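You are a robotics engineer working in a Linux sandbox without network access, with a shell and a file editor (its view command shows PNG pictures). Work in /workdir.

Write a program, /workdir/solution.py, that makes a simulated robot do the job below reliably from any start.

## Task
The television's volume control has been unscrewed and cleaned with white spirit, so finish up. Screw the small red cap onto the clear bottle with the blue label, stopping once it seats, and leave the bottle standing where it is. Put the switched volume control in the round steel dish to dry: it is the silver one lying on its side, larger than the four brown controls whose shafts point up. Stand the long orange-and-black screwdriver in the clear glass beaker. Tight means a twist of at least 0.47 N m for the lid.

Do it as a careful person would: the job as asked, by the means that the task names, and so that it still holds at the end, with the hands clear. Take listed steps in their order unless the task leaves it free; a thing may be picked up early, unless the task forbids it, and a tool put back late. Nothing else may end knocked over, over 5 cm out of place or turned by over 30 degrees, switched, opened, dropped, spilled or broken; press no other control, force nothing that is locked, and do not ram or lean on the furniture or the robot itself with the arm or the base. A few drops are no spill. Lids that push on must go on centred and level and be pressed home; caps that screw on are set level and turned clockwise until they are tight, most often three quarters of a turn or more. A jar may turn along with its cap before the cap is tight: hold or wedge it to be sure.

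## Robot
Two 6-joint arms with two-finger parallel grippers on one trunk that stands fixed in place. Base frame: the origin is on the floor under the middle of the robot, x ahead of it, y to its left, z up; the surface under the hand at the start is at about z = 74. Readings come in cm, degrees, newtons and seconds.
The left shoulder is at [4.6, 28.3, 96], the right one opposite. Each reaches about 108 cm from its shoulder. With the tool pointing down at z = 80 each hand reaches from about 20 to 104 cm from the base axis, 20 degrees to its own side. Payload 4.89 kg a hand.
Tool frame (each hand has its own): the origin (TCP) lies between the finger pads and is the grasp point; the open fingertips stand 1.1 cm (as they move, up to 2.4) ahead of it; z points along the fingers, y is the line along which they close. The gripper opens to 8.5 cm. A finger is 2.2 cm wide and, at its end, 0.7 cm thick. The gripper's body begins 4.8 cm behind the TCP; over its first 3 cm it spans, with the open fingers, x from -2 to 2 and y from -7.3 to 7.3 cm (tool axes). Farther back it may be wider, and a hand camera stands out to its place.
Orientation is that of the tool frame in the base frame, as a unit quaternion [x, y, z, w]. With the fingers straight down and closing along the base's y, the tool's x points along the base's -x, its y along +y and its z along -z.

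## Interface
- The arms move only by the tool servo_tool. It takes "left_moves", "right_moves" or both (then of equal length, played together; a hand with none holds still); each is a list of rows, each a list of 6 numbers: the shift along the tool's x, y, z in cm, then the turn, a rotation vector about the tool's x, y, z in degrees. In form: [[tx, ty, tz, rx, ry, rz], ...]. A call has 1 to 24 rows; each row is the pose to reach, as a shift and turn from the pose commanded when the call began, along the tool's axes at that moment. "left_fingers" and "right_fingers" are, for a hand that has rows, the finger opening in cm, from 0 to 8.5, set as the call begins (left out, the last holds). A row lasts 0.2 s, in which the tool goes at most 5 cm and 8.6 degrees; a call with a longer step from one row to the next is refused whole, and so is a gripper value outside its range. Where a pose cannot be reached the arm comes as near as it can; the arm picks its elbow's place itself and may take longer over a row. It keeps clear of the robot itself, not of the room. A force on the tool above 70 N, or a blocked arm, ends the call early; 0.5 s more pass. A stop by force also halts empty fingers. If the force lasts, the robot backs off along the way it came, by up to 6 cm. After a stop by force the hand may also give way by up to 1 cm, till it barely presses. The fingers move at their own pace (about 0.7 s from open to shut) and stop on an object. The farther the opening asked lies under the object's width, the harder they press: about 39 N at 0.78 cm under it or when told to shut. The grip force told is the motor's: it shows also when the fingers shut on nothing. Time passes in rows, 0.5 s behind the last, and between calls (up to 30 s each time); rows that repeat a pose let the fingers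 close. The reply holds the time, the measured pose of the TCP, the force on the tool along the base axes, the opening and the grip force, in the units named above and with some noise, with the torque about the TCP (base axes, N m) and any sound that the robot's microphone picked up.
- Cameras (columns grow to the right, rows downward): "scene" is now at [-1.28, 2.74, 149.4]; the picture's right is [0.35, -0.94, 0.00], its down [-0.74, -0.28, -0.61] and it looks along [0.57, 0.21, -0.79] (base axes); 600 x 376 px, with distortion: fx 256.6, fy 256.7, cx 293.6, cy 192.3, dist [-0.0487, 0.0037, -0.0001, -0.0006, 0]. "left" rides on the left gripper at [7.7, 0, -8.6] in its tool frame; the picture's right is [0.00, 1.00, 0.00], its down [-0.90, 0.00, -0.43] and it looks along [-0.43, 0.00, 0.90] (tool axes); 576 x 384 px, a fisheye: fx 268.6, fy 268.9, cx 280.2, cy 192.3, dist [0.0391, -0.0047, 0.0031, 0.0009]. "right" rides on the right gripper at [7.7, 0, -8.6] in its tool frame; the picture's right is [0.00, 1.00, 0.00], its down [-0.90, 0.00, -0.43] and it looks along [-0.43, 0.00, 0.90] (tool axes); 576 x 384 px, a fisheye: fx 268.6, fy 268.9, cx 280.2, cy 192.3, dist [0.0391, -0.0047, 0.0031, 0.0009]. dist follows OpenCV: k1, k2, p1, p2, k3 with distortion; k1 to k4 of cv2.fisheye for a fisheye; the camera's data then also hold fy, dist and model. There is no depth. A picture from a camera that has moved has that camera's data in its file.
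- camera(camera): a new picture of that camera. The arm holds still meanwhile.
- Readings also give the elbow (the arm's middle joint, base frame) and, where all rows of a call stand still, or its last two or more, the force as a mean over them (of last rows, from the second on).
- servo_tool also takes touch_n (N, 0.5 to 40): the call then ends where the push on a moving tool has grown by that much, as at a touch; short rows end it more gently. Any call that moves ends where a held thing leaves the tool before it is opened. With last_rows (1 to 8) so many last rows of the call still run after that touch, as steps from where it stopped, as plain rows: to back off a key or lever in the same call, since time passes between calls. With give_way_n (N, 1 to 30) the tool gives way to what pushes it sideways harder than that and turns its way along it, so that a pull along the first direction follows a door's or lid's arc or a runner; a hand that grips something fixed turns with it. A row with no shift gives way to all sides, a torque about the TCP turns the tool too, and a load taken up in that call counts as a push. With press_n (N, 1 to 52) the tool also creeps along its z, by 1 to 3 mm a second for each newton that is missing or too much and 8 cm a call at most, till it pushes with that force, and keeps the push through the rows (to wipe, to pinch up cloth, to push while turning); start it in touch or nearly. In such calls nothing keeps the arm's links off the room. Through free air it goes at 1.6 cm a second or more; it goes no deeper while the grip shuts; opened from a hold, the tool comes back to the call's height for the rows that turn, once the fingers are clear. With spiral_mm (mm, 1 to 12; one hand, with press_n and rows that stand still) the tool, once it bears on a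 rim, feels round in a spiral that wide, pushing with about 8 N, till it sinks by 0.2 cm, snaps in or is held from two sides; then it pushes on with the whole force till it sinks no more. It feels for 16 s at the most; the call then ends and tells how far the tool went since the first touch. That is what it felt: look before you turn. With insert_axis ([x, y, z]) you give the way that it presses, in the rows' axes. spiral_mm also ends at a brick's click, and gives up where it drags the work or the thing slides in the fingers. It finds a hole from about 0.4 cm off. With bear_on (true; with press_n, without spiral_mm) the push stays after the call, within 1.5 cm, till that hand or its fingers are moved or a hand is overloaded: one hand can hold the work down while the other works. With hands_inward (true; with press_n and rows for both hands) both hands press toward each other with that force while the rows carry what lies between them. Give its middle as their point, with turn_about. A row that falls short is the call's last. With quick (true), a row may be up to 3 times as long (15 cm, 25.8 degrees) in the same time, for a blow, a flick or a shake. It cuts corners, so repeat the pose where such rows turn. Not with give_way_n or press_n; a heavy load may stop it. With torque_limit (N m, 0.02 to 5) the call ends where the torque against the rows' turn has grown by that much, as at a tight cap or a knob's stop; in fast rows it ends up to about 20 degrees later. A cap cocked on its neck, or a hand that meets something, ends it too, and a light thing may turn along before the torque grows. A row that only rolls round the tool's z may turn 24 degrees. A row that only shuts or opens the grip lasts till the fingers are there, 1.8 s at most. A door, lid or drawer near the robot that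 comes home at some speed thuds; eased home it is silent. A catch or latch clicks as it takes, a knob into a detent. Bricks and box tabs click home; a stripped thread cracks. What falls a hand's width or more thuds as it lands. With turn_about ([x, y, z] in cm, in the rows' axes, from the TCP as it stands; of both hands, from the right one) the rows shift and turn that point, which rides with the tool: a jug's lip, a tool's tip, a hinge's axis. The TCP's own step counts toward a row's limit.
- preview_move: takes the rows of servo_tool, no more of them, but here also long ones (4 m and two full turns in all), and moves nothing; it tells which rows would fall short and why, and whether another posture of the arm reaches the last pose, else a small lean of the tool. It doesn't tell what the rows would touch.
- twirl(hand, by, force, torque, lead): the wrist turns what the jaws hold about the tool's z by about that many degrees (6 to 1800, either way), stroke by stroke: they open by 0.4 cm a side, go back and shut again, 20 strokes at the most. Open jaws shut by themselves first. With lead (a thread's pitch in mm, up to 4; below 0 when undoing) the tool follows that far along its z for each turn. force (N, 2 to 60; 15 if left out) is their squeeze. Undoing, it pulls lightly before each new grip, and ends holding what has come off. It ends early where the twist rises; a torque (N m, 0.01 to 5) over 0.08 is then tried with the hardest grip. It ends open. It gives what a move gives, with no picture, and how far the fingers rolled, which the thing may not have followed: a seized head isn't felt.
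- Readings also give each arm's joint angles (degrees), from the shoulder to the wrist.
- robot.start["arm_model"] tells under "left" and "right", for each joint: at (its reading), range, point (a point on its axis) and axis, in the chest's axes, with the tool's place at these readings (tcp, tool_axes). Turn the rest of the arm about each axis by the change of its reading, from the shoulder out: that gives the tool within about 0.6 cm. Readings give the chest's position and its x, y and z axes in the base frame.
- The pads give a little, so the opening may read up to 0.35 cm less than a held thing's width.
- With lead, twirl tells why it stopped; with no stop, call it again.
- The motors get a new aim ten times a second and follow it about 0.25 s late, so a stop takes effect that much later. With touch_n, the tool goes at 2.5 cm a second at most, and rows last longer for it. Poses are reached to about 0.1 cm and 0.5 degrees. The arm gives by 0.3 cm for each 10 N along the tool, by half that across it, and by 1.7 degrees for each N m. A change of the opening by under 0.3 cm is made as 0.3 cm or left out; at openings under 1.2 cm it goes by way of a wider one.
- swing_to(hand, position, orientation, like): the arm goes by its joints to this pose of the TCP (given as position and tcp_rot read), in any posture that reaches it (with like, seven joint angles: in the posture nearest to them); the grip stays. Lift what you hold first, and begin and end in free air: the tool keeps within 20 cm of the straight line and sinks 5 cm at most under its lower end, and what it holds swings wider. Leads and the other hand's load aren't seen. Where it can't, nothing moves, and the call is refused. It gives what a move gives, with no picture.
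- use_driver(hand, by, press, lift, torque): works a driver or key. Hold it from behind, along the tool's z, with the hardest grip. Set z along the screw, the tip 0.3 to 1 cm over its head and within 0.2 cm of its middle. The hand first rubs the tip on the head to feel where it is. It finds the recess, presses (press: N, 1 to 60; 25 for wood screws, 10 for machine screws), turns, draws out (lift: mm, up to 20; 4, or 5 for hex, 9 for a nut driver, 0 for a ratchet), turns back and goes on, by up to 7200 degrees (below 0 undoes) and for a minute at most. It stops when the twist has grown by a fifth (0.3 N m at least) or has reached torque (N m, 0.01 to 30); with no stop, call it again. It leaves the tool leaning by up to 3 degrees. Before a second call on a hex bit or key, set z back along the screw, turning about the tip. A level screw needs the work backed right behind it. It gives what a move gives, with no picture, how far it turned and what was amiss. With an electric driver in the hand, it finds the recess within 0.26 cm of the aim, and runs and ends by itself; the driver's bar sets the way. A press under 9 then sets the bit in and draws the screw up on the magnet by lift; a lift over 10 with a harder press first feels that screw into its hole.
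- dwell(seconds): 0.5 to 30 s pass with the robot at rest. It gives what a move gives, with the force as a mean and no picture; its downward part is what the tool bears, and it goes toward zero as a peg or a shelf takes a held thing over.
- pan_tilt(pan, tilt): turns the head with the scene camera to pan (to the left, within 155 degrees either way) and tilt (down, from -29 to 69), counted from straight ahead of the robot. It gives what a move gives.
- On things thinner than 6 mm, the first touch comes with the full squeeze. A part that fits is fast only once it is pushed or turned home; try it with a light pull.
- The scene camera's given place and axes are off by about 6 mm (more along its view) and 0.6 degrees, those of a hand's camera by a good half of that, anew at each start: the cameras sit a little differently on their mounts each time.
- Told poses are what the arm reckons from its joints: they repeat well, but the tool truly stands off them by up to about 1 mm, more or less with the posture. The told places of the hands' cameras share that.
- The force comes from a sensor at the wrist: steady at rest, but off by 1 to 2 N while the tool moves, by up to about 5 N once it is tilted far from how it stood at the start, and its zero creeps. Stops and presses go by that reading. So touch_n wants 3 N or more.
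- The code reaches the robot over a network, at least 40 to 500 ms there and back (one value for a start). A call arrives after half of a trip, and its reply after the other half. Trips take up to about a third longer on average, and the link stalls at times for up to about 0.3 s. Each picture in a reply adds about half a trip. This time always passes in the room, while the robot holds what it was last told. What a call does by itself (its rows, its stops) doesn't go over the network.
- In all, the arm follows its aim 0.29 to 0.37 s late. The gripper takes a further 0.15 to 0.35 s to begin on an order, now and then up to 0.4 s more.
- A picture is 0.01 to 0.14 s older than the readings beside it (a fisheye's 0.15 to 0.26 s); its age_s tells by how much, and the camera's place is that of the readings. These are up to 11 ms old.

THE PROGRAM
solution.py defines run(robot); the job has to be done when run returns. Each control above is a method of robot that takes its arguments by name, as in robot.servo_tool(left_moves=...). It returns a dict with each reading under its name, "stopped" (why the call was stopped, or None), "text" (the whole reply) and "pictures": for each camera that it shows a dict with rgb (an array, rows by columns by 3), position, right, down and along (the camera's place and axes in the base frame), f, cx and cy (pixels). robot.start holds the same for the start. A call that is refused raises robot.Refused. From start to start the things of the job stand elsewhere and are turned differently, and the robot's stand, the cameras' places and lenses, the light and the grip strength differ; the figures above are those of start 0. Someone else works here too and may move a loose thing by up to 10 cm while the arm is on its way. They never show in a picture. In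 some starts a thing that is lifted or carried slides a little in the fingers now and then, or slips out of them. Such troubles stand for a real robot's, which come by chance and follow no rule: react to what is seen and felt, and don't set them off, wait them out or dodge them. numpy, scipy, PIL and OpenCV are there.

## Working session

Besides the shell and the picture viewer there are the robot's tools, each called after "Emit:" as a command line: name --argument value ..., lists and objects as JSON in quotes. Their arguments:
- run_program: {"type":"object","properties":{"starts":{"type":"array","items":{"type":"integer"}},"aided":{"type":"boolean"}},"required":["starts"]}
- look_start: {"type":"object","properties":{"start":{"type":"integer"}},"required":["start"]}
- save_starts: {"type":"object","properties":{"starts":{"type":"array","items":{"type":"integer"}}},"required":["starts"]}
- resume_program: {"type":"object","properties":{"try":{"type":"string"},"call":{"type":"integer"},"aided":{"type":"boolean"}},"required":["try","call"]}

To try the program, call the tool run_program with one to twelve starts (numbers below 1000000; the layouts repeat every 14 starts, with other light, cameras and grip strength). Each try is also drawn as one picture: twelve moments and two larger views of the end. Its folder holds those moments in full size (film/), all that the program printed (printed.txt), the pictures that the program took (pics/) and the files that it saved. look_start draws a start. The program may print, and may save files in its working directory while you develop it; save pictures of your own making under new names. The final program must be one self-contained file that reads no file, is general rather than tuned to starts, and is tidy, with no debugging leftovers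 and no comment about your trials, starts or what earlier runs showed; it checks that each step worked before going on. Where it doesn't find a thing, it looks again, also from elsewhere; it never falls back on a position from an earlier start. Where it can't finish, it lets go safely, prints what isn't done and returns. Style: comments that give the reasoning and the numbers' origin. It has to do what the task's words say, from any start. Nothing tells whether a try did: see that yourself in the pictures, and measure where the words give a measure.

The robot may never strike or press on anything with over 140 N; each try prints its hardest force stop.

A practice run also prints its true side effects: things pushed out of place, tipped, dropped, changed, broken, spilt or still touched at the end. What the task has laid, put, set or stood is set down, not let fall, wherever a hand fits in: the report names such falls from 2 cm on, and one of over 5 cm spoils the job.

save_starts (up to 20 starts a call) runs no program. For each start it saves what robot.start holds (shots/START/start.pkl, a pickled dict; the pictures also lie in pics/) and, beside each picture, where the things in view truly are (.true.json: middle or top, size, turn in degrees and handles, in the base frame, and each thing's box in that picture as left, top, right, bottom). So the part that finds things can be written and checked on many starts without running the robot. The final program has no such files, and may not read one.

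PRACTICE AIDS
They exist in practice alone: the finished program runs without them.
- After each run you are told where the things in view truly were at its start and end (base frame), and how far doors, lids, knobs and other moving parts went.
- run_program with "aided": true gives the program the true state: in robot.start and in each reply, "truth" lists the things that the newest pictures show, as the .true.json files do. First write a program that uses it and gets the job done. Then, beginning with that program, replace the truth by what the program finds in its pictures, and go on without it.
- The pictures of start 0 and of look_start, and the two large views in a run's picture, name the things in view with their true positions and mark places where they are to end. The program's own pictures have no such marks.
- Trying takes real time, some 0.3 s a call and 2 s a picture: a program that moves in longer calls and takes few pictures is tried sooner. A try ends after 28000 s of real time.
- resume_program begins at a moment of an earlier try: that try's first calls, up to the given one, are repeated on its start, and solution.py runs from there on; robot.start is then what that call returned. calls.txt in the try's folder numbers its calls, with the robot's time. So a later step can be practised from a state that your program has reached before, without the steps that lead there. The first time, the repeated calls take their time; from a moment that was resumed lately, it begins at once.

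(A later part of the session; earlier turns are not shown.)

```bash
cd /workdir/dev; sed -n 330,640p p_job.py; cat d_log.py; cat sm.sh; cat build.sh
```

```text
        turns = dict.fromkeys(range(0, 360, 15), 3) if state[4] else {0: 0, 180: 0, 90: 2, 270: 2}
        options = list(self.pinches("cap", state, turns))
        if state[4] == 90:
            arm, foot = self.right, at_height(state, TABLE)
            options += [(0.005 * abs(turn), (arm, on_cap(foot, arm.facing(foot) + turn, lean)))
                        for turn in range(-150, 151, 10)]
        return choose(options, lambda plan: self.grip_room("cap", *plan), "grip the cap")

    def over_neck(self, height):
        """The pose that holds the cap level with its mouth this high above the neck."""
        neck = self.places["bottle"]
        return self.right.held.pose_for(-CAP_HEIGHT / 2, neck[:3] + height * UP,
                                        self.right.facing(neck) + STROKE / 2, 90)

    def neck_stayed(self, view, within):
        """Measures the neck's place; tells whether it is seen, and this near to where it was."""
        before = self.places["bottle"]
        neck = find_neck(view, before, self.right.held.state_at(self.right.pose))
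        if neck is not None:
            self.places["bottle"] = neck
        return neck is not None and apart(neck, before) < within

    def hold_bottle(self):
        """The right hand brings the cap over the neck and watches it; the left
        one takes the bottle by the label, lightly, from the side."""
        right, left = self.right, self.left
        for _ in range(4):
            self.travel(right, self.over_neck(3))
            if not self.neck_stayed(right.picture(), 1.5):
                self.locate("bottle", left)
                self.park(left)
                continue
            # The pads have to reach just past the bottle's axis, and the palm has to stay off it.
            bottle = at_height(self.places["bottle"], TABLE + 12.5)
            room = Room(left, ["bottle"], 8.5, other_poses=between(self.stroke(right.pose[4]), 5, 20))

            def way(heading):
                return [pose_at(bottle - back * level(heading), heading, 65) for back in (9.6, 0.6)]

            before, hold = choose([(0.01 * abs(heading + 45), way(heading)) for heading in range(-90, 31, 5)],
                                  room.along, "hold the bottle")
            self.travel(left, before, fingers=8.5)
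            if not self.neck_stayed(right.picture(), 0.3):
                self.park(left)
                continue
            if not left.enter(hold, touch_n=5):
                # The bottle is 7.6 cm wide: this makes about 10 N.
                left.fingers(7.0)
                if left.read("gripper_force") > 2:
                    return
                left.fingers(8.5)
            left.leave()
        raise Trouble("the bottle could not be held")

    def set_cap(self):
        """Neck and cap are measured in the same picture, so that the camera's errors cancel."""
        arm = self.right
        arm.way_out = arm.pose
        for _ in range(2):
            view = arm.picture()
            if not self.neck_stayed(view, 1.0):
                raise Trouble("the bottle is not in the left hand")
            self.refit(arm, [view], CAP, (0.5, 0.5, 0.5, 0, 10), "not_red")
            arm.align(self.over_neck(0.8))
        # The cap slides 1.55 cm over the neck before it meets the thread.
        if not arm.enter(self.over_neck(-2.4), 0.25, 4):
            raise Trouble("the cap met no neck")
        if arm.pose[2] > self.over_neck(-1.0)[2]:
            arm.send(np.zeros((4, 6)), press_n=8, spiral_mm=4, insert_axis=list(-arm.frame[1][2]))
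            LOG.append(self.reading["text"][:300])
        if arm.pose[2] > self.over_neck(-1.0)[2]:
            raise Trouble("the cap stands on the neck's rim")

    def torque(self):
        return np.mean([self.robot.dwell(seconds=0.5)["right_torque"][2] for _ in range(2)])

    def tighten(self, lean):
        """Turns the cap stroke by stroke, about the bottle's axis. The sensor's zero shifts with
        the hand's heading, so the twist that counts is the drop when the fingers let go."""
        arm, neck = self.right, self.places["bottle"]
        first, last = self.stroke(lean)
        arm.held, arm.way_out = None, None
        self.left.fingers(6.3)
        zeros, turned, twist = [(first[3], self.torque())], 0.0, 0.0
        while turned < 900:
            while twist < TIGHT and arm.pose[3] > last[3] + 1:
                # Once the cap seats, the twist grows by about 0.035 N m a degree.
                step = min(np.clip((TIGHT + 0.03 - twist) / 0.04, 2, 14), arm.pose[3] - last[3])
                rows = [swung(arm.pose, neck, -step * share) for share in (0.25, 0.5, 0.75, 1, 1, 1)]
                arm.follow(rows, press_n=6, insert_axis=list(-arm.frame[1][2]))
                turned += step
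                twist = max(twist, arm.read("torque")[2] - np.interp(arm.pose[3], *zip(*sorted(zeros))))
                LOG.append((round(turned), round(float(twist), 2), round(float(arm.pose[2]), 2)))
            loaded = self.torque()
            arm.fingers(5.0)
            arm.way_out = raised(arm.pose, 4)
            zeros = [(arm.pose[3], self.torque())]
            twist = loaded - zeros[0][1]
            LOG.append(("twist", round(float(twist), 2)))
            if twist > TIGHT - 0.08:
                if turned < 120:
                    raise Trouble("the cap has jammed")
                return
            for pose in (on_cap(at_height(neck, CAP_SEAT + 0.15), (first[3] + arm.pose[3]) / 2, lean), first):
                arm.align(pose)
                zeros.append((arm.pose[3], self.torque()))
            arm.way_out = raised(first, 4)
            arm.fingers(0)
            # The bare neck is 2.9 cm wide, and twisting it would break the bottle.
            if abs(arm.gap - 2 * CAP_RADIUS) > 0.3:
                raise Trouble("the cap has come off the neck")
        raise Trouble("the cap does not get tight")

    # ------------------------------------------------ the control

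    def dry_control(self):
        for _ in range(5):
            self.last_seen("dish")
            arm = self.pick_up("control", self.plan_control_grip)
            if self.rest.turn:
                self.set_right(arm, self.rest.turn)
                continue
            self.put_in_dish(arm)
            view = arm.picture()
            self.spot("dish", view)
            match, state, rest = match_control([view], self.floor(self.places["control"]), 1.5, RESTS)
            if match < 0.35 or rest.turn:
                state, rest = self.inspect_control(), self.rest
            if not rest.turn and self.floor(state)[2] == DISH_FLOOR:
                return
        raise Trouble("the control does not come to lie in the dish")

    def inspect_control(self):
        """Tells how the control rests. One picture can be read wrongly, so it is looked at from three sides."""
        # If the survey has missed it, it may have fallen into the dish.
        state = self.places.get("control", self.places["dish"])
        arm = self.left if state[1] > -15 else self.right
        self.park(arm.other)
        views = []
        for pose in self.viewpoints(arm, state, 22, (22, 35, 50))[:3]:
            self.travel(arm, pose, fingers=8.5)
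            views.append(arm.picture())
        if not views:
            raise Trouble("the control is out of sight")
        self.find("control", views, Sheet(state, 16, 0.1))
        match, state, rest = match_control(views, self.floor(self.last_seen("control")), 1.2, RESTS)
        if match < 0.26:
            raise Trouble("the control is not where it was")
        self.places["control"], self.rest, self.handled = state, rest, False
        return state

    def plan_control_grip(self):
        """Across the shaft, on the round cans; askew or end to end only where that has no room."""
        state = self.inspect_control() if self.handled else self.last_seen("control")
        turns = {0: 0, 180: 0, 90: 2, 270: 2} | dict.fromkeys((-12, 12, 168, 192), 1.8)
        return choose(self.pinches("control", state, turns), lambda plan: self.grip_room("control", *plan),
                      "grip the control")

    def put_in_dish(self, arm):
        for _ in range(4):
            dish = self.places["dish"]
            self.travel(arm, raised(self.plan_in_dish(arm, arm.pose[3]), HOVER))
            if self.spot("dish", arm.picture()) is None:
                self.locate("dish", arm.other)
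                self.park(arm.other)
            elif apart(self.places["dish"], dish) < 2:
                if abs(self.lower(arm, self.plan_in_dish(arm, arm.pose[3]))) < 0.9:
                    self.release(arm)
                arm.leave()
                if not arm.held:
                    return
        raise Trouble("the dish's floor was not met")

    def plan_in_dish(self, arm, heading):
        middle = at_height(self.places["dish"], DISH_FLOOR + 1.2)
        room = Room(arm, gap=arm.gap + 1.7, load=np.zeros((0, 4)))
        options = [(0.005 * abs(turn), arm.held.pose_for(0, middle, heading + turn, arm.held.state[4]))
                   for turn in range(-180, 180, 15)]
        return choose(options, lambda pose: room.along([pose, raised(pose, HOVER)]), "reach into the dish")

    # ------------------------------------------------ the screwdriver

    def stand_screwdriver(self):
        arm = self.pick_up("screwdriver", self.plan_driver_grip)
        watcher = arm.other
        for _ in range(4):
            beaker = self.places["beaker"]
            heading = self.plan_insertion(arm, arm.held)
            way = self.insertion(arm.held, heading)
            self.travel(arm, way[0])
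            view = self.watch(watcher, way)
            if view is None:
                self.locate("beaker", watcher)
            elif apart(self.places["beaker"], beaker) < 2:
                self.refit(arm, [arm.picture(), view], SCREWDRIVER, (1, 0, 1, 0, 10), "rgb")
                if self.insert(arm, self.insertion(arm.held, heading)):
                    break
            self.park(watcher)
        else:
            raise Trouble("the beaker's floor was not met")
        # Its outline matches by 0.65 or more where it stands as it was left.
        for view in (looker.picture() for looker in (watcher, arm)):
            state, _ = fit_shape([view], SCREWDRIVER, self.places["screwdriver"], (1, 1, 0.3, 15, 6))
            LOG.append(("stands", round(float(edge_match([view], SCREWDRIVER, state)[0]), 2)))
            if edge_match([view], SCREWDRIVER, state)[0] > 0.4:
                return
        del self.places["screwdriver"]
        raise Trouble("the screwdriver is not seen in the beaker")

    def plan_driver_grip(self):
        """From the handle's end, the camera toward the tip, leaning so that the
        hand still points downward once the screwdriver is upright."""
        state = self.last_seen("screwdriver")
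        self.last_seen("beaker")

        def clearance(plan):
            arm, grip = plan
            free = self.grip_room("screwdriver", arm, grip)
            try:
                if free > -0.3:
                    self.plan_insertion(arm, Held("screwdriver", state, grip))
            except Trouble:
                return -np.inf
            return free

        options = [(0.03 * abs(lean + 40) + 1.0 * (arm is self.left),
                    (arm, self.pinch("screwdriver", state, state[3] + 180, lean)))
                   for arm in (self.right, self.left) for lean in range(-50, 11, 10)]
        return choose(options, clearance, "grip the screwdriver")

    def insertion(self, held, heading):
        """Poses over the beaker, with the tip on its floor, leaning on its rim, and clear of it. Left alone,
        the screwdriver rests with its tip at the wall and leans by 28 degrees, so it is put nearly so."""
        beaker = self.places["beaker"]
        tip = at_height(beaker, BEAKER_FLOOR) - 2.0 * level(heading)
        over, down, leaning = (held.pose_for(DRIVER_TIP, place, heading, tilt - 90) for place, tilt in
                               ((at_height(beaker, BEAKER_TOP + 2.5), 12), (tip, 12), (tip, 24)))
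        return [over, down, leaning, backed(leaning, 7)]

    def plan_insertion(self, arm, held):
        room = Room(arm, ["screwdriver"], 5.0, np.zeros((0, 4)), arm.other.home)
        facing = arm.facing(self.places["beaker"])
        return choose([(0.005 * abs(turn), facing + turn) for turn in range(-160, 161, 20)],
                      lambda heading: room.along(self.insertion(held, heading)), "reach over the beaker")

    def watch(self, arm, way):
        """Brings the free hand to where it sees beaker and screwdriver from the side; gives its picture."""
        target = at_height(self.places["beaker"], BEAKER_TOP + 5)
        headings = [way[0][3] + side * turn for turn in (90, 110, 70, 130, 50, 150) for side in (1, -1)]
        for pose in self.viewpoints(arm, target, 34, (50, 60, 40), headings, ["beaker"], np.array(way))[:2]:
            self.travel(arm, pose, fingers=8.5)
            view = arm.picture()
            if self.spot("beaker", view) is not None:
                return view
        return None

    def insert(self, arm, way):
        """Stands the screwdriver in the beaker, or comes back up if that is not there."""
        over, down, leaning, clear = way
        beaker = self.places["beaker"]
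        arm.line(over)
        height = self.lower(arm, down)
        seen = self.spot("beaker", arm.other.picture())
        LOG.append(("floor", round(float(height), 2)))
        if abs(height) > 1.2 or seen is None or apart(seen, beaker) > 1.2:
            arm.leave()
            return False
        arm.follow(between([arm.pose, arm.unwound(raised(leaning, height))], 0.5, 2))
        self.release(arm)
        arm.way_out = raised(clear, height)
        arm.leave()
        return True

    # ------------------------------------------------ all together

    def attempt(self, *steps):
        """Runs the steps, after a trouble all of them anew, five times at most; gives the trouble that remains."""
        for _ in range(5):
            try:
                for step in steps:
                    step()
                return None
            except (Trouble, self.robot.Refused) as error:
                trouble, self.in_doubt = error, True
                print(f"Trouble: {error}.")
        return trouble


def run(robot):
    job = Job(robot)
    for name, step, goal in (("cap", job.cap_bottle, "screw the cap on"),
                             ("control", job.dry_control, "put the volume control in the dish"),
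                             ("screwdriver", job.stand_screwdriver, "stand the screwdriver in the beaker")):
        trouble = job.attempt(job.let_go, job.survey, step)
        job.done.add(name)
        if trouble:
            print(f"Not done: {goal}, since {trouble}.")
    trouble = job.attempt(job.let_go)
    if trouble:
        print(f"Not done: take the hands away, since {trouble}.")


# ================= development wrapper (not part of the final program)
import pickle, time, traceback
LOG = []
NAMES={'lid':'cap','white spirit bottle':'bottle','switched volume control':'control','steel parts dish':'dish','cross screwdriver':'screwdriver','lab beaker':'beaker'}
_T, _SHOTS, _OUT, _TAG, _JOB = {}, [], [], ['survey'], [None]
def _say(*a, loud=False):
    line=f"{_JOB[0].reading['t']:6.1f} "+' '.join(str(x) for x in a); _OUT.append(line)
    if loud: print(line)
def _flush():
    if LOG: _say('     ', ' '.join(str(x) for x in LOG)); LOG.clear()
def _upd(r):
    for t in r.get('truth',[]):
        if t['name'] in NAMES:
            n=NAMES[t['name']]; old=_T.get(n); _T[n]=t
            if old and apart(old['centre'],t['centre'])>1 and n in _JOB[0].places: _say('TRUTH moved',n,old['centre'],t['centre'])
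def _true(n):
    t=_T[n]; return np.array([*(t['handles'][0] if n=='screwdriver' else t['centre']),t['yaw'],0.])
def _err(n,s):
    if s is None: return 'NONE'
    txt=str(np.round(s,1))
    if n in _T: t=_true(n); txt+=f' err {np.round(s[:3]-t[:3],2)}'+(f' {wrap(s[3]-t[3]):.0f}' if n in('control','screwdriver') else '')
    if n=='screwdriver' and n in _T:
        d=unit(np.array(_T[n]['centre'])-_true(n)[:3]); txt+=f' truepitch {np.degrees(np.arcsin(d[2])):.1f}'
    return txt
def _wrap(cls,name,after=None,tag=False):
    f=getattr(cls,name)
    def g(self,*a,**k):
        if tag: _flush(); _TAG.append(name+(' '+a[0] if a and isinstance(a[0],str) else '')); _say('>',_TAG[-1])
        try: r=f(self,*a,**k)
        finally:
            if tag: _TAG.pop()
        if after: after(self,r,*a,**k)
        _flush(); return r
    setattr(cls,name,g)
_pic=Arm.picture
def _picture(self):
    robot=self.job.robot; cam=robot.camera; got=[]
    class P:
        def __getattr__(s,n): return getattr(robot,n)
        def camera(s,**k): got.append(cam(**k)); return got[-1]
    self.job.robot=P()
    try: v=_pic(self)
    finally: self.job.robot=robot
    _upd(got[0]); j=self.job
    _SHOTS.append((_TAG[-1],self.side,v.picture,{k:x for k,x in j.reading.items() if k not in('pictures','truth')},dict(_T),{n:s.copy() for n,s in j.places.items()},[(a.side,a.held.name,a.held.state_at(a.pose)) for a in (j.left,j.right) if a.held]))
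    _say(f'  pic{len(_SHOTS)-1}',self.side,np.round(self.pose,1)); return v
Arm.picture=_picture
_send=Arm.send
def _sendl(self,rows,fingers=None,**k):
    r=_send(self,rows,fingers,**k); rd=self.job.reading
    heard=[l for l in rd['text'].split('\n') if 'heard' in l]
    if r or heard or not np.any(rows): _say('  ',self.side,np.round(self.pose,2),'F',self.read('force'),'gap',self.gap,self.read('gripper_force'),(r or '')[:80],heard)
    return r
Arm.send=_sendl
_wrap(Job,'find',lambda j,r,n,*a:_say('  find',n,_err(n,r)))
_wrap(Job,'neck_stayed',lambda j,r,*a:_say('  neck',_err('bottle',j.places['bottle']),np.round(j.places['bottle'][:2],2)))
_wrap(Job,'refit',lambda j,r,arm,*a:_say('  refit',_err(arm.held.name,arm.held.state)))
_wrap(Job,'single_out_control',lambda j,r,*a:_say('  control',_err('control',j.places.get('control')),'bench',j.bench.front,j.bench.left),True)
_wrap(Job,'inspect_control',lambda j,r:_say('  rest',RESTS.index(j.rest),_err('control',r),'tilt',_T.get('control',{}).get('tilt')))
for _n in ('survey','locate','pick_up','let_go','hold_bottle','set_cap','tighten','dry_control','stand_screwdriver','watch','insert','set_right','put_in_dish','inspect_control'):
    if hasattr(Job,_n): _wrap(Job,_n,None,True)
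_init=Job.__init__
def _initl(self,robot): _init(self,robot); _JOB[0]=self
Job.__init__=_initl
_tinit=Trouble.__init__
def _tl(self,*a):
    _tinit(self,*a)
    if 'reach over' not in a[0]: _flush(); _say('TROUBLE',*a)
Trouble.__init__=_tl
_run=run
def run(robot):
    np.set_printoptions(suppress=True,linewidth=200); t0=time.process_time()
    try: _run(robot)
    except Exception: _OUT.append(traceback.format_exc()); print(traceback.format_exc()[-600:])
    finally:
        _flush(); _say('end cpu',round(time.process_time()-t0),'pics',len(_SHOTS),loud=True)
        open('log.txt','w').write('\n'.join(_OUT)+'\n'); pickle.dump(_SHOTS,open('shots.pkl','wb')); pickle.dump({a.side:a.mount for a in (_JOB[0].left,_JOB[0].right)},open('mount.pkl','wb'))
#!/bin/bash
for d in /workdir/runs/$1_*; do echo "== $(basename $d)"; 
python - $d/log.txt <<'P'
import sys,re
L=open(sys.argv[1]).read()
g=lambda p:re.findall(p,L)
print(' twist',g(r"\('twist', ([-\d.]+)\)"),'turned',g(r"\((\d+), [-\d.]+, [\d.]+\)")[-1:], 'refit',g(r"\('refit', (\[[^\]]{1,4})"),'floor',g(r"\('floor', ([-\d.]+)"),'stands',g(r"\('stands', ([-\d.]+)"))
print(' room',[(a.split()[0][:2]+a.split()[-1][:4],b) for a,b in g(r"\('([a-z]+ [a-z ]+)', ([-\d.]+)\)") if float(b)<0.5][:8])
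for l in L.split('\n'):
    if any(k in l for k in ('TROUBLE','TRUTH','heard','NONE','> set_right','rest ','Traceback','spiral')) and 'beaker NONE' not in l and ', 84.' not in l: print('  ',l[:110])
P
done
#!/bin/bash
cd /workdir/dev
if [ "$1" = dev ]; then cat p_head.py p_arm.py p_view.py p_find.py p_plan.py p_job.py d_log.py $2 > ../solution.py
else cat p_head.py p_arm.py p_view.py p_find.py p_plan.py p_job.py | grep -v '^ *LOG\.append' > ../solution.py; fi
python -m pyflakes ../solution.py 2>/dev/null || python -c "import ast;ast.parse(open('/workdir/solution.py').read())"
```

```bash
cd /workdir; cut -c1-210 runs/026_start59/log.txt | head -150
```

```text
   0.0 > let_go
   4.4 > survey
   8.1   pic0 right [ 54.  -28.  104.   -0.1 -22. ]
  12.9   pic1 right [ 68.  -44.  108.   -0.   -0.1]
  18.4   pic2 right [ 68. -12. 108.  -0.   0.]
  23.4   pic3 right [ 90.  -22.  107.9   5.2  10. ]
  33.0   pic4 left [ 56.1  16.  104.   -0.1 -21.8]
  37.6   pic5 left [ 63.   29.  108.   -0.1  -0.1]
  42.9   pic6 left [ 80.1   4.1 108.   -9.6  -0.2]
  47.7   pic7 left [ 94.1  19.9 106.  -10.1  15.1]
  47.7   find bottle [80.6 -6.4 98.3  0.  90. ] err [-0.1  0.1 12.2]
  47.7       [0.25, 0.07]
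  47.7   find dish [59.6 16.6 78.2  0.  90. ] err [0.1 0.  2.1]
  47.7       [0.74, 0.32]
  47.7   find beaker [ 66.2 -38.8  83.3   0.   90. ] err [0.  0.  4.6]
  47.7       [0.62, 0.28]
  47.7   find cap [64.9 -0.1 75.1  0.  90. ] err [-0.11 -0.06  0.  ]
  47.7       0.49 1.47
  47.7   find screwdriver [ 49.6 -19.4  75.5 402.6  -4.3] err [-0.1   0.08  0.  ] 1 truepitch 0.0
  47.7       [0.44, 0.17, 0.47, 0.84]
  47.7 > single_out_control
  76.5   pic8 left [ 93.5  -0.3  88.8 -70.1  35. ]
  76.5   control [95.4 -5.  75.2  0.   0. ] err [0.03 0.03 0.  ] 0 bench 44.0 43.5
  76.5       [0.56, 0.14] [0.54, 0.11]
  85.8       ('turn the cap', 2.0)
  85.8 > pick_up cap
  91.9   pic9 right [64.7 -0.3 87.2 24.4 25. ]
  91.9   find cap [64.9 -0.  75.1  0.  90. ] err [-0.09 -0.05  0.  ]
  91.9       ('grip the cap', 2.5) 0.82 1.51
 102.2    right [64.62 -0.15 76.82 24.82 24.93] F [-0.9  1.7  0.4] gap 3.46 42.3  []
 104.8 > hold_bottle
 106.9    right [64.63 -0.23 96.63 24.96 24.84] F [-0.6  1.1 -0.4] gap 0.0 31.0 stopped in row 5 (right hand): the held thing left the tool; the commanded pose  ['heard: thud']
 106.9 TROUBLE the cap slipped out of the fingers
 106.9 > let_go
 110.3 > survey
 115.5   pic10 right [ 51.  -34.  104.  -20.3 -22.1]
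 120.3   pic11 right [ 65.  -50.  108.  -19.9   0.1]
 125.6   pic12 right [ 65.  -18.  107.9 -19.9   0.1]
 130.5   pic13 right [ 87.  -28.1 107.9 -15.    9.9]
 139.3   pic14 left [ 53.   10.  103.9 -20.1 -22.2]
 144.1   pic15 left [ 60.  23. 108. -20.  -0.]
 149.3   pic16 left [ 77.   -2.  108.1 -29.7  -0.1]
 154.3   pic17 left [ 91.1  14.  106.  -30.2  15.4]
 154.3   find bottle [80.6 -6.4 98.3  0.  90. ] err [-0.1  0.1 12.2]
 154.3       [0.24, 0.04]
 154.3   find dish [59.6 16.6 78.2  0.  90. ] err [0.1 0.  2.1]
 154.3       [0.73, 0.33]
 154.3   find beaker [ 66.2 -38.8  83.3   0.   90. ] err [0.  0.  4.6]
 154.3       [0.61, 0.32]
 154.3   find cap [ 53.6  -3.7  75.1   0.  -90. ] err [-0.09  0.47  0.  ]
 154.3       0.88 1.11
 154.3   find screwdriver [ 49.6 -19.3  75.5 402.2  -4.3] err [-0.1   0.15  0.  ] 0 truepitch 0.0
 154.3       [0.4, 0.15, 0.37, 0.82]
 154.3   find control [95.3 -4.9 75.2  0.1  0. ] err [-0.12  0.12  0.  ] 0
 154.3       [0.54, 0.05]
 174.3       ('turn the cap', 2.0)
 174.3 > pick_up cap
 179.9   pic18 right [53.7 -3.8 87.  -0.3 -0. ]
 179.9   find cap [ 53.8  -4.2  75.1   0.  -90. ] err [0.14 0.03 0.  ]
 179.9       ('grip the cap', -0.5) 0.92 0.89
 190.0    right [53.83 -4.16 76.53  0.11 -0.  ] F [0.2 0.  0.3] gap 3.46 42.9  []
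 192.8 > set_right
 204.3    right [58.01 -2.97 76.55 25.07  0.  ] F [0.5 0.1 0.7] gap 3.46 42.7 stopped in row 7 (right hand): the force on the tool changed by as much as was a []
 206.7    right [58.01 -2.98 76.56 25.07 -0.09] F [ 0.2 -0.1  0.1] gap 5.12 0.1  []
 213.9    right [ 58.89  -2.58  76.68  24.85 -45.13] F [ 1.8 -1.2  1.4] gap 3.46 42.5  []
 223.4    right [56.57 -3.68 76.71 25.17 45.  ] F [-1.5  2.3  1.2] gap 3.46 42.5 stopped in row 7 (right hand): the force on the tool changed by as much as was a []
 225.8    right [56.57 -3.68 76.71 25.17 45.  ] F [-2.   2.2  0.2] gap 5.18 0.0  []
 233.8    right [ 59.44  -2.3   76.69  24.85 -44.88] F [ 1.7 -1.4  1.1] gap 3.39 42.8  []
 243.3    right [57.13 -3.41 76.81 24.94 45.43] F [-1.4  2.   1.7] gap 3.39 42.4 stopped in row 7 (right hand): the force on the tool changed by as much as was a []
 245.7    right [57.13 -3.41 76.81 24.95 45.32] F [-2.   1.9  0.2] gap 5.12 0.1  []
 248.3       ('set the cap down', 1.76)
 248.3 > pick_up cap
 252.3 TRUTH moved cap [53.7, -4.2, 75.1] [57.9, -3.0, 75.1]
 252.3   pic19 right [57.9 -3.2 87.2 45.2 24.8]
 252.3   find cap [57.9 -3.1 75.1  0.  90. ] err [-0.04 -0.14  0.  ]
 252.3       ('grip the cap', 2.36) 0.79 1.55
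 262.7    right [57.7  -3.35 76.78 44.77 24.96] F [-0.7  1.   0.2] gap 3.39 42.9  []
 265.2 > hold_bottle
 272.0   pic20 right [ 80.5  -6.5 104.2  51.2  25.1]
 272.0   neck [80.7 -6.6 98.3  0.  90. ] err [-0.01 -0.11 12.2 ] [80.69 -6.61]
 272.0       0.65 0.32
 279.0   pic21 right [ 80.5  -6.6 104.2  51.2  25. ]
 279.0   neck [80.7 -6.6 98.3  0.  90. ] err [-0.   -0.12 12.2 ] [80.7  -6.62]
 279.0       ('hold the bottle', 2.5) 0.7 0.32
 287.1    left [ 80.23  -6.14  86.52 -45.04  64.81] F [ 1.7 -2.5 -5.1] gap 7.33 12.7  []
 287.1 > set_cap
 288.6   pic22 right [ 80.5  -6.5 104.2  51.2  25.1]
 288.6   neck [80.7 -6.6 98.3  0.  90. ] err [ 0.02 -0.03 12.2 ] [80.72 -6.63]
 288.6       0.77 0.33
 288.6   refit [ 80.7  -6.3 102.4  51.2  89.6] err [ 0.02 -0.09 -0.06]
 288.6       ('refit', [1.0])
 292.4   pic23 right [ 80.5  -6.9 101.9  51.2  25.3]
 292.4   neck [80.7 -6.6 98.3  0.  90. ] err [ 0.02 -0.04 12.2 ] [80.72 -6.64]
 292.4       0.73 0.31
 292.4   refit [ 80.7  -6.6 100.2  51.2  89.7] err [ 0.05 -0.04  0.  ]
 292.4       ('refit', [1.0])
 298.1    right [80.43 -6.91 99.56 50.72 25.49] F [0.  1.2 1.2] gap 3.39 43.4 stopped in row 13 (right hand): the force on the tool changed by as much as was  []
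 298.1 > tighten
 300.5    left [ 80.21  -6.14  86.54 -45.07  64.75] F [ 0.7 -2.8 -5. ] gap 7.04 40.1  []
 321.5    right [ 80.3   -6.47  99.43 -18.86  25.4 ] F [-1.4  0.2 -0.2] gap 4.99 0.1  []
 342.8    right [80.46 -6.9  99.37 50.65 24.92] F [-0.6  1.3  0.4] gap 3.46 42.5  []
 360.9    right [ 80.39  -6.51  99.3  -18.99  24.38] F [-1.1  0.7 -0.2] gap 5.06 0.0  []
 381.7    right [80.52 -6.87 99.36 51.22 24.79] F [-0.8  1.  -0.3] gap 3.46 42.3  []
 399.4    right [ 80.39  -6.49  99.26 -18.71  25.14] F [-1.   0.3 -0.2] gap 5.06 0.1  []
 416.9    right [80.54 -6.86 99.42 50.74 25.11] F [-1.3  1.3  0.8] gap 3.46 42.8  []
 439.8    right [80.43 -6.62 99.34 -3.81 25.69] F [-1.3  0.8 -0.5] gap 4.99 0.0  []
 439.8       (14, 0.0, 99.53) (28, 0.0, 99.49) (42, 0.0, 99.47) (56, 0.0, 99.44) (70, 0.03, 99.42) ('twist', 0.01) (84, 0.01, 99.34) (98, 0.01, 99.31) (112, 0.04, 99.31) (126, 0.04, 99.3) (140, 0.04, 99.29) ('t
 439.8 > let_go
 445.3    right [80.43 -6.62 99.34 -3.81 25.69] F [-1.3  0.6 -0.4] gap 6.72 0.1  []
 449.6    left [ 80.25  -6.14  86.54 -45.05  64.84] F [ 1.3 -1.6 -4.7] gap 8.48 0.1  []
 460.0 > survey
 460.0 > dry_control
 460.0 > pick_up control
 467.5   pic24 right [95.9 -5.5 86.6 90.1 50. ]
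 467.5   find control [95.5 -5.3 75.2  1.6  0. ] err [ 0.11 -0.34  0.  ] 2
 467.5       ('grip the control', -4.19) [0.51, 0.04]
 467.5       ('grip the control', -inf)
 467.5 TROUBLE there is no room to grip the control
 467.5 > let_go
 476.5 > survey
 480.9   pic25 right [ 51.  -22.  103.9  19.9 -22. ]
 485.6   pic26 right [ 65.  -38.  108.   19.9  -0.3]
 491.1   pic27 right [ 64.9  -6.  108.   19.9   0.2]
 496.1   pic28 right [ 87.  -15.9 108.   25.4   9.9]
 504.9   pic29 left [ 53.   22.  104.   20.  -22.1]
 509.5   pic30 left [ 60.   35.  108.   20.   -0.2]
 514.9   pic31 left [ 77.   10.  108.1  10.2   0.3]
 519.6   pic32 left [ 91.1  26.  106.   10.   14.9]
 519.6   find bottle [81.2 -7.  98.3  0.  90. ] err [ 0.5 -0.4 12.2]
 519.6       [0.3, 0.1]
 519.6   find dish [59.6 16.6 78.2  0.  90. ] err [0.1 0.  2.1]
 519.6       [0.71, 0.34]
 519.6   find beaker [ 66.2 -38.8  83.3   0.   90. ] err [0.  0.  4.6]
 519.6       [0.67, 0.38]
 519.6   find screwdriver [ 49.5 -19.5  75.5 402.2  -4.3] err [-0.16 -0.01  0.  ] 0 truepitch 0.0
 519.6       [0.45, 0.22, 0.38, 0.89]
 519.6   find control [95.2 -5.2 75.2  0.6  0. ] err [-0.16 -0.18  0.  ] 1
 519.6       [0.55, 0.03]
 519.6 TROUBLE the left arm has no clear way
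 519.6 > let_go
 519.6 TROUBLE the left arm has no clear way
 519.6 > let_go
 519.6 TROUBLE the left arm has no clear way
 519.6 > let_go
 519.6 TROUBLE the left arm has no clear way
 519.6 > let_go
 519.6 TROUBLE the left arm has no clear way
 519.6 > let_go
 519.6 TROUBLE the left arm has no clear way
 519.6 > let_go
```

```bash
cd /workdir/dev; cat p_view.py; cat ld.py
```

```text
# ---------------------------------------------------------------- pictures

class View:
    """A hand camera's picture. `mount` corrects the told place and axes of the
    camera: a shift (cm) and a turn (degrees), both along the camera's own axes."""

    def __init__(self, picture, frame, gap, mount=(0, 0, 0, 0, 0, 0)):
        self.picture, self.frame, self.gap = picture, frame, gap
        told = Rotation.from_matrix(np.array([picture[k] for k in ("right", "down", "along")]).T)
        self.place = np.array(picture["position"]) + told.apply(mount[:3])
        self.axes = (told * Rotation.from_rotvec(mount[3:], degrees=True)).as_matrix()
        self.focal = np.array([picture["f"], picture["fy"]])
        self.centre = np.array([picture["cx"], picture["cy"]])

    def bend(self, angle):
        """The fisheye's radial factor."""
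        return np.polyval([*self.picture["dist"][::-1], 1.0], angle * angle)

    def project(self, points):
        q = (np.asarray(points, float) - self.place) @ self.axes
        r = np.maximum(np.hypot(q[..., 0], q[..., 1]), 1e-9)
        angle = np.minimum(np.arctan2(r, q[..., 2]), 1.6)
        return q[..., :2] * (angle * self.bend(angle) / r)[..., None] * self.focal + self.centre

    def sample(self, image, points):
        return pick(image, self.project(points))

    def scale(self, place):
        """Pixels per cm at that place."""
        return self.focal[0] / np.linalg.norm(place[:3] - self.place)

    @cached_property
    def seen(self):
        """1 where the picture shows the room, 0 on the hand itself and outside the lens."""
        seen = np.zeros(self.picture["rgb"].shape[:2], np.uint8)
        cv2.circle(seen, np.int32(self.centre), int(1.12 * self.focal[0]), 1, -1)
        seen[:2], seen[-2:], seen[:, :2], seen[:, -2:] = 0, 0, 0, 0
        tip, y = fingertip(self.gap), self.gap / 2
        finger = [(y - 0.05, tip + 0.1), (y + 0.85, tip + 0.1), (y + 1.6, tip - 4.5), (y - 0.05, tip - 4.5)]
        link = [(y + 0.3, tip - 3.4), (y + 2.3, tip - 3.6), (6.0 + 0.2 * self.gap, -6.5), (0.8, -6.5)]
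        palm = [(0, -4.7), (3.2, -4.7), (3.2, -7), (0, -7)]
        for corners, width in ((finger, 1.15), (link, 1.7), (palm, 1.0)):
            for side in (1, -1):
                local = np.array([(x, side * v, z) for v, z in corners for x in (-width, width)])
                pixels = self.project(self.frame[0] + local @ self.frame[1].T)
                cv2.fillConvexPoly(seen, cv2.convexHull(np.int32(pixels)), 0)
        return seen.astype(np.float32)

    @cached_property
    def rgb(self):
        """Colours scaled so that the bench, the largest bright grey area, is about 1."""
        rgb = self.picture["rgb"].astype(np.float32)
        soft = cv2.blur(rgb, (5, 5))[::3, ::3].reshape(-1, 3)
        low, high = soft.min(1), soft.max(1)
        grey = soft[(high - low < 0.3 * high) & (low > 0.6 * np.percentile(low, 97))]
        return rgb / np.maximum(np.median(grey if len(grey) else soft, axis=0), 1).astype(np.float32)

    @cached_property
    def soft(self):
        return cv2.GaussianBlur(self.rgb, (0, 0), 0.8)

    @cached_property
    def light(self):
        return self.soft.mean(2)

    @cached_property
    def redness(self):
        """Grows evenly with the share of pure red in a pixel; about 0 for grey, wood and brass."""
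        r, g, b = cv2.split(self.soft)
        return np.minimum(r - g, r - 2 * g + b)

    @cached_property
    def not_red(self):
        return -self.redness

    @cached_property
    def red(self):
        """1 on the cap (redness 0.5 to 0.75 of its red), 0 on orange and wood (up to 0.25)."""
        return ramp(self.redness / (self.soft[..., 0] + 0.15), 0.2, 0.42)

    @cached_property
    def orange(self):
        r, g, b = cv2.split(self.soft)
        hue = (g - b) / np.maximum(r - b, 0.05)
        return ramp((r - b) / (r + 0.2), 0.33, 0.5) * ramp(hue, 0.08, 0.18) * ramp(hue, 0.6, 0.45)

    @cached_property
    def blue(self):
        r, g, b = cv2.split(self.soft)
        return ramp((b - np.maximum(r, g)) / (b + 0.15), 0.1, 0.3)

    @cached_property
    def edges(self):
        return edge_field(self.rgb)

    @cached_property
    def bare(self):
        """1 on bare bench: grey, smooth, and part of a large such area."""
        smooth = cv2.GaussianBlur(np.log(self.light + 0.1), (0, 0), 0.8)
        steep = np.hypot(*np.gradient(smooth)) > 0.03
        grey = np.ptp(cv2.blur(self.soft, (3, 3)), axis=2) < 0.14 * self.light
        plain = ndimage.binary_opening(grey & ~steep & (self.light > 0.55) & (self.seen > 0), iterations=1)
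        labels, _ = ndimage.label(plain)
        return (plain & (np.bincount(labels.ravel()) > 2500)[labels]).astype(np.float32)


def ramp(value, zero, one):
    return np.clip((value - zero) / (one - zero), 0, 1)


def pick(image, pixels):
    """The image's values at these pixels (any shape), 0 outside it."""
    flat = pixels.reshape(-1, 2).astype(np.float32)
    if not len(flat):
        return np.zeros(pixels.shape[:-1] + image.shape[2:])
    rows = np.resize(flat, (-(-len(flat) // 1024), 1024, 2))
    got = cv2.remap(np.asarray(image, np.float32), rows, None, cv2.INTER_LINEAR)
    return got.reshape(-1, *image.shape[2:])[:len(flat)].reshape(pixels.shape[:-1] + image.shape[2:])


def doubled(normals):
    """Directions with their angle doubled, so that opposite ones are the same."""
    x, y = normals[..., 0], normals[..., 1]
    return np.stack([x * x - y * y, 2 * x * y], -1)


def edge_field(rgb):
    """At each pixel the doubled direction across the edge there; its length is 1 on
    a clear edge and near 0 on noise and soft shadows (under 3 % a pixel)."""
    smooth = cv2.GaussianBlur(np.log(rgb + 0.15), (0, 0), 1.0)
    slope = np.stack(np.gradient(smooth, axis=(1, 0)), -1)
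    return doubled(slope).mean(2) / ((slope ** 2).sum(3).mean(2)[..., None] + 0.03 ** 2)


def find_edges(image, pixels, normals, reach):
    """For each pixel the offset along its normal to the sharpest change of colour
    (in a grey image: the sharpest rise) within reach, and how sharp that is."""
    offsets = np.arange(-reach - 1, reach + 1.01, 0.25)
    profile = pick(image, pixels[:, None] + offsets[:, None] * normals[:, None])
    slope = ndimage.gaussian_filter1d(profile, 3.0, axis=1, order=1, mode="nearest")[:, 4:-4] * 4
    sharp = np.linalg.norm(slope, axis=2) if slope.ndim == 3 else np.maximum(slope, 0)
    peak = sharp.max(1, keepdims=True)
    near = np.abs(np.arange(sharp.shape[1]) - sharp.argmax(1)[:, None]) <= 5
    weight = np.maximum(sharp - 0.7 * peak, 0) * near + 1e-9
    return (weight * offsets[4:-4]).sum(1) / weight.sum(1), peak[:, 0]


def fit_edges(model, guess, spread, reaches, faint):
    """Moves a model's outline onto the edges of pictures, searching within each
    reach (pixels) in turn. model(values) gives for each picture its image, the outline's
    outward normals and a function from values to its pixels. `spread` says how far each
    value may be from the guess; edges below `faint` are ignored. Gives the values and
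    the share of the outline that then lies on an edge."""
    guess = values = np.array(guess, float)
    spread = np.array(spread, float)
    free = np.eye(len(guess))[spread > 0] * spread
    for reach in reaches:
        marks, weights = [], []
        for image, normals, locate in model(values):
            if len(normals):
                offset, sharp = find_edges(image, locate(values), normals, reach)
                marks.append((locate, locate(values) + offset[:, None] * normals, normals))
                weights.append(ramp(sharp, faint, 2 * faint))
        if not marks:
            return guess, 0.0
        weight, done = np.concatenate(weights), (values - guess)[spread > 0] / spread[spread > 0]

        def misfit(step):
            return np.concatenate([((locate(values + step @ free) - target) * normals).sum(1)
                                   for locate, target, normals in marks])

        step = least_squares(lambda s: np.append(misfit(s) * weight, 0.3 * (done + s)), 0 * done,
                             loss="soft_l1", f_scale=0.2 + 0.08 * reach, max_nfev=20, ftol=1e-4).x
        share = float(np.mean((np.abs(misfit(step)) < 1.0) & (weight > 0)))
        values = values + step @ free
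    return values, share


def calibrate(views):
    """How a hand camera sits on its mount, from where it sees its own open pads."""
    # The four edges of each pad that stand out (tool frame, measured in the pictures),
    # and for each point a second one a little farther along its edge.
    edges = [((1.01, 5.0, 0.26), (1.01, 5.0, 0.81), 4), ((1.01, 4.85, 0.97), (1.01, 4.45, 0.97), 3),
             ((0.6, 4.255, 1.07), (-0.8, 4.255, 1.07), 8), ((-1.28, 4.38, 0.45), (-1.28, 4.38, -2.05), 8)]
    local = np.array([[(a + u * np.subtract(b, a)) * (1, s, 1) for u in (t, t + 0.01 * s)]
                      for s in (1, -1) for a, b, n in edges for t in np.linspace(0, 1, n)])
    last = views[-1]
    points = last.frame[0] + local @ last.frame[1].T
    # The pads stay put while the background changes: the brightest of all shows them best.
    image = np.minimum(np.max([view.rgb.mean(2) for view in views], axis=0), 1.0)

    def project(mount):
        return View(last.picture, last.frame, last.gap, mount).project(points)

    way = unit(np.diff(project(np.zeros(6)), axis=1)[:, 0])
    normals = np.stack([-way[:, 1], way[:, 0]], -1)

    def contrast(mount):
        pixels = project(mount)[:, 0]
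        return np.mean(pick(image, pixels + 2.5 * normals) - pick(image, pixels - 2.5 * normals))

    steps = np.arange(-0.75, 0.76, 0.15)
    rough = max(((x, y, 1.6 * z, 0, 0, 0) for x in steps for y in steps for z in steps), key=contrast)
    # So near the camera a small pan or tilt looks like a shift, and is taken up as one.
    return fit_edges(lambda _: [(image, normals, lambda mount: project(mount)[:, 0])],
                     rough, (0.3, 0.3, 0.3, 0, 0, 0.3), (5, 3, 2), 0.05)
import pickle,glob,sys,os,time
for f in ['p_head.py','p_arm.py','p_view.py','p_find.py','p_plan.py','p_job.py']:
    if os.path.exists('/workdir/dev/'+f): exec(compile(open('/workdir/dev/'+f).read(),f,'exec'))
from mont import mont
np.set_printoptions(suppress=True,precision=2,linewidth=200)
def shots(r): return pickle.load(open(f'/workdir/runs/{r}/shots.pkl','rb'))
def frame(rd,c): return np.array(rd[c+'_position']),Rotation.from_quat(rd[c+'_tcp_rot']).as_matrix()
RUNS=sorted(os.path.basename(os.path.dirname(p)) for p in glob.glob('/workdir/runs/0[01]*/shots.pkl') if p.split('/')[-2][:3] in('006','007','010'))
def mk(s,m=np.zeros(6)):
    v=View(s[2],frame(s[3],s[1]),s[3][s[1]+'_finger_gap'],m); v.tag,v.cam,v.rd,v.T=s[0],s[1],s[3],s[4]; v.places,v.held=(s[5],s[6]) if len(s)>5 else (None,None); return v
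def mounts(r,S):
    f=f'/workdir/runs/{r}/mount.pkl'
    if not os.path.exists(f):
        M={}
        for c in ('left','right'):
            M[c],sh=calibrate([mk(s) for s in S if s[0]=='survey' and s[1]==c][:4])
            if sh<0.9: print('calib',r,c,sh)
        pickle.dump(M,open(f,'wb'))
    return pickle.load(open(f,'rb'))
def views(r):
    S=shots(r); M=mounts(r,S)
    return [mk(s,M[s[1]]) for s in S if s[1]!='scene']
def crop(v,c,half,size=200,im=None):
    u=v.project(np.array(c,float)[:3]); h=270*half/np.linalg.norm(v.place-c[:3]); k=size/(2*h)
    A=np.array([[k,0,-k*(u[0]-h)],[0,k,-k*(u[1]-h)]])
    return cv2.warpAffine(v.picture['rgb'] if im is None else im,A,(size,size),flags=cv2.INTER_CUBIC),lambda px:np.asarray(px)@A[:,:2].T+A[:,2]
def dots(im,U,col=(0,255,0),r=0):
    for u in np.reshape(U,(-1,2)): cv2.circle(im,(int(round(u[0])),int(round(u[1]))),r,col,-1)
    return im
def u8(a,k=255): return np.clip(a*k,0,255).astype(np.uint8)
LOG=[]
def true(v,n):
    t=v.T[n]; c=t['handles'][0] if n=='screwdriver' else t['centre']; return np.array([*c,t['yaw'],0.])
def err(s,t,n): return 'NONE' if s is None else ' '.join(f'{a:5.2f}' for a in s[:2]-t[:2])+(f' {wrap(s[3]-t[3]):5.1f}' if n in('control','screwdriver') else '')

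def hpose(v):
    p,A=v.frame; h=bearing(A[:,1])-90; return pose_at(p,h,np.degrees(np.arctan2(A[:,2]@level(h),-A[2,2])))
def allruns(lo): return sorted(os.path.basename(os.path.dirname(p)) for p in glob.glob('/workdir/runs/*/shots.pkl') if p.split('/')[-2][:3]>=lo)
```

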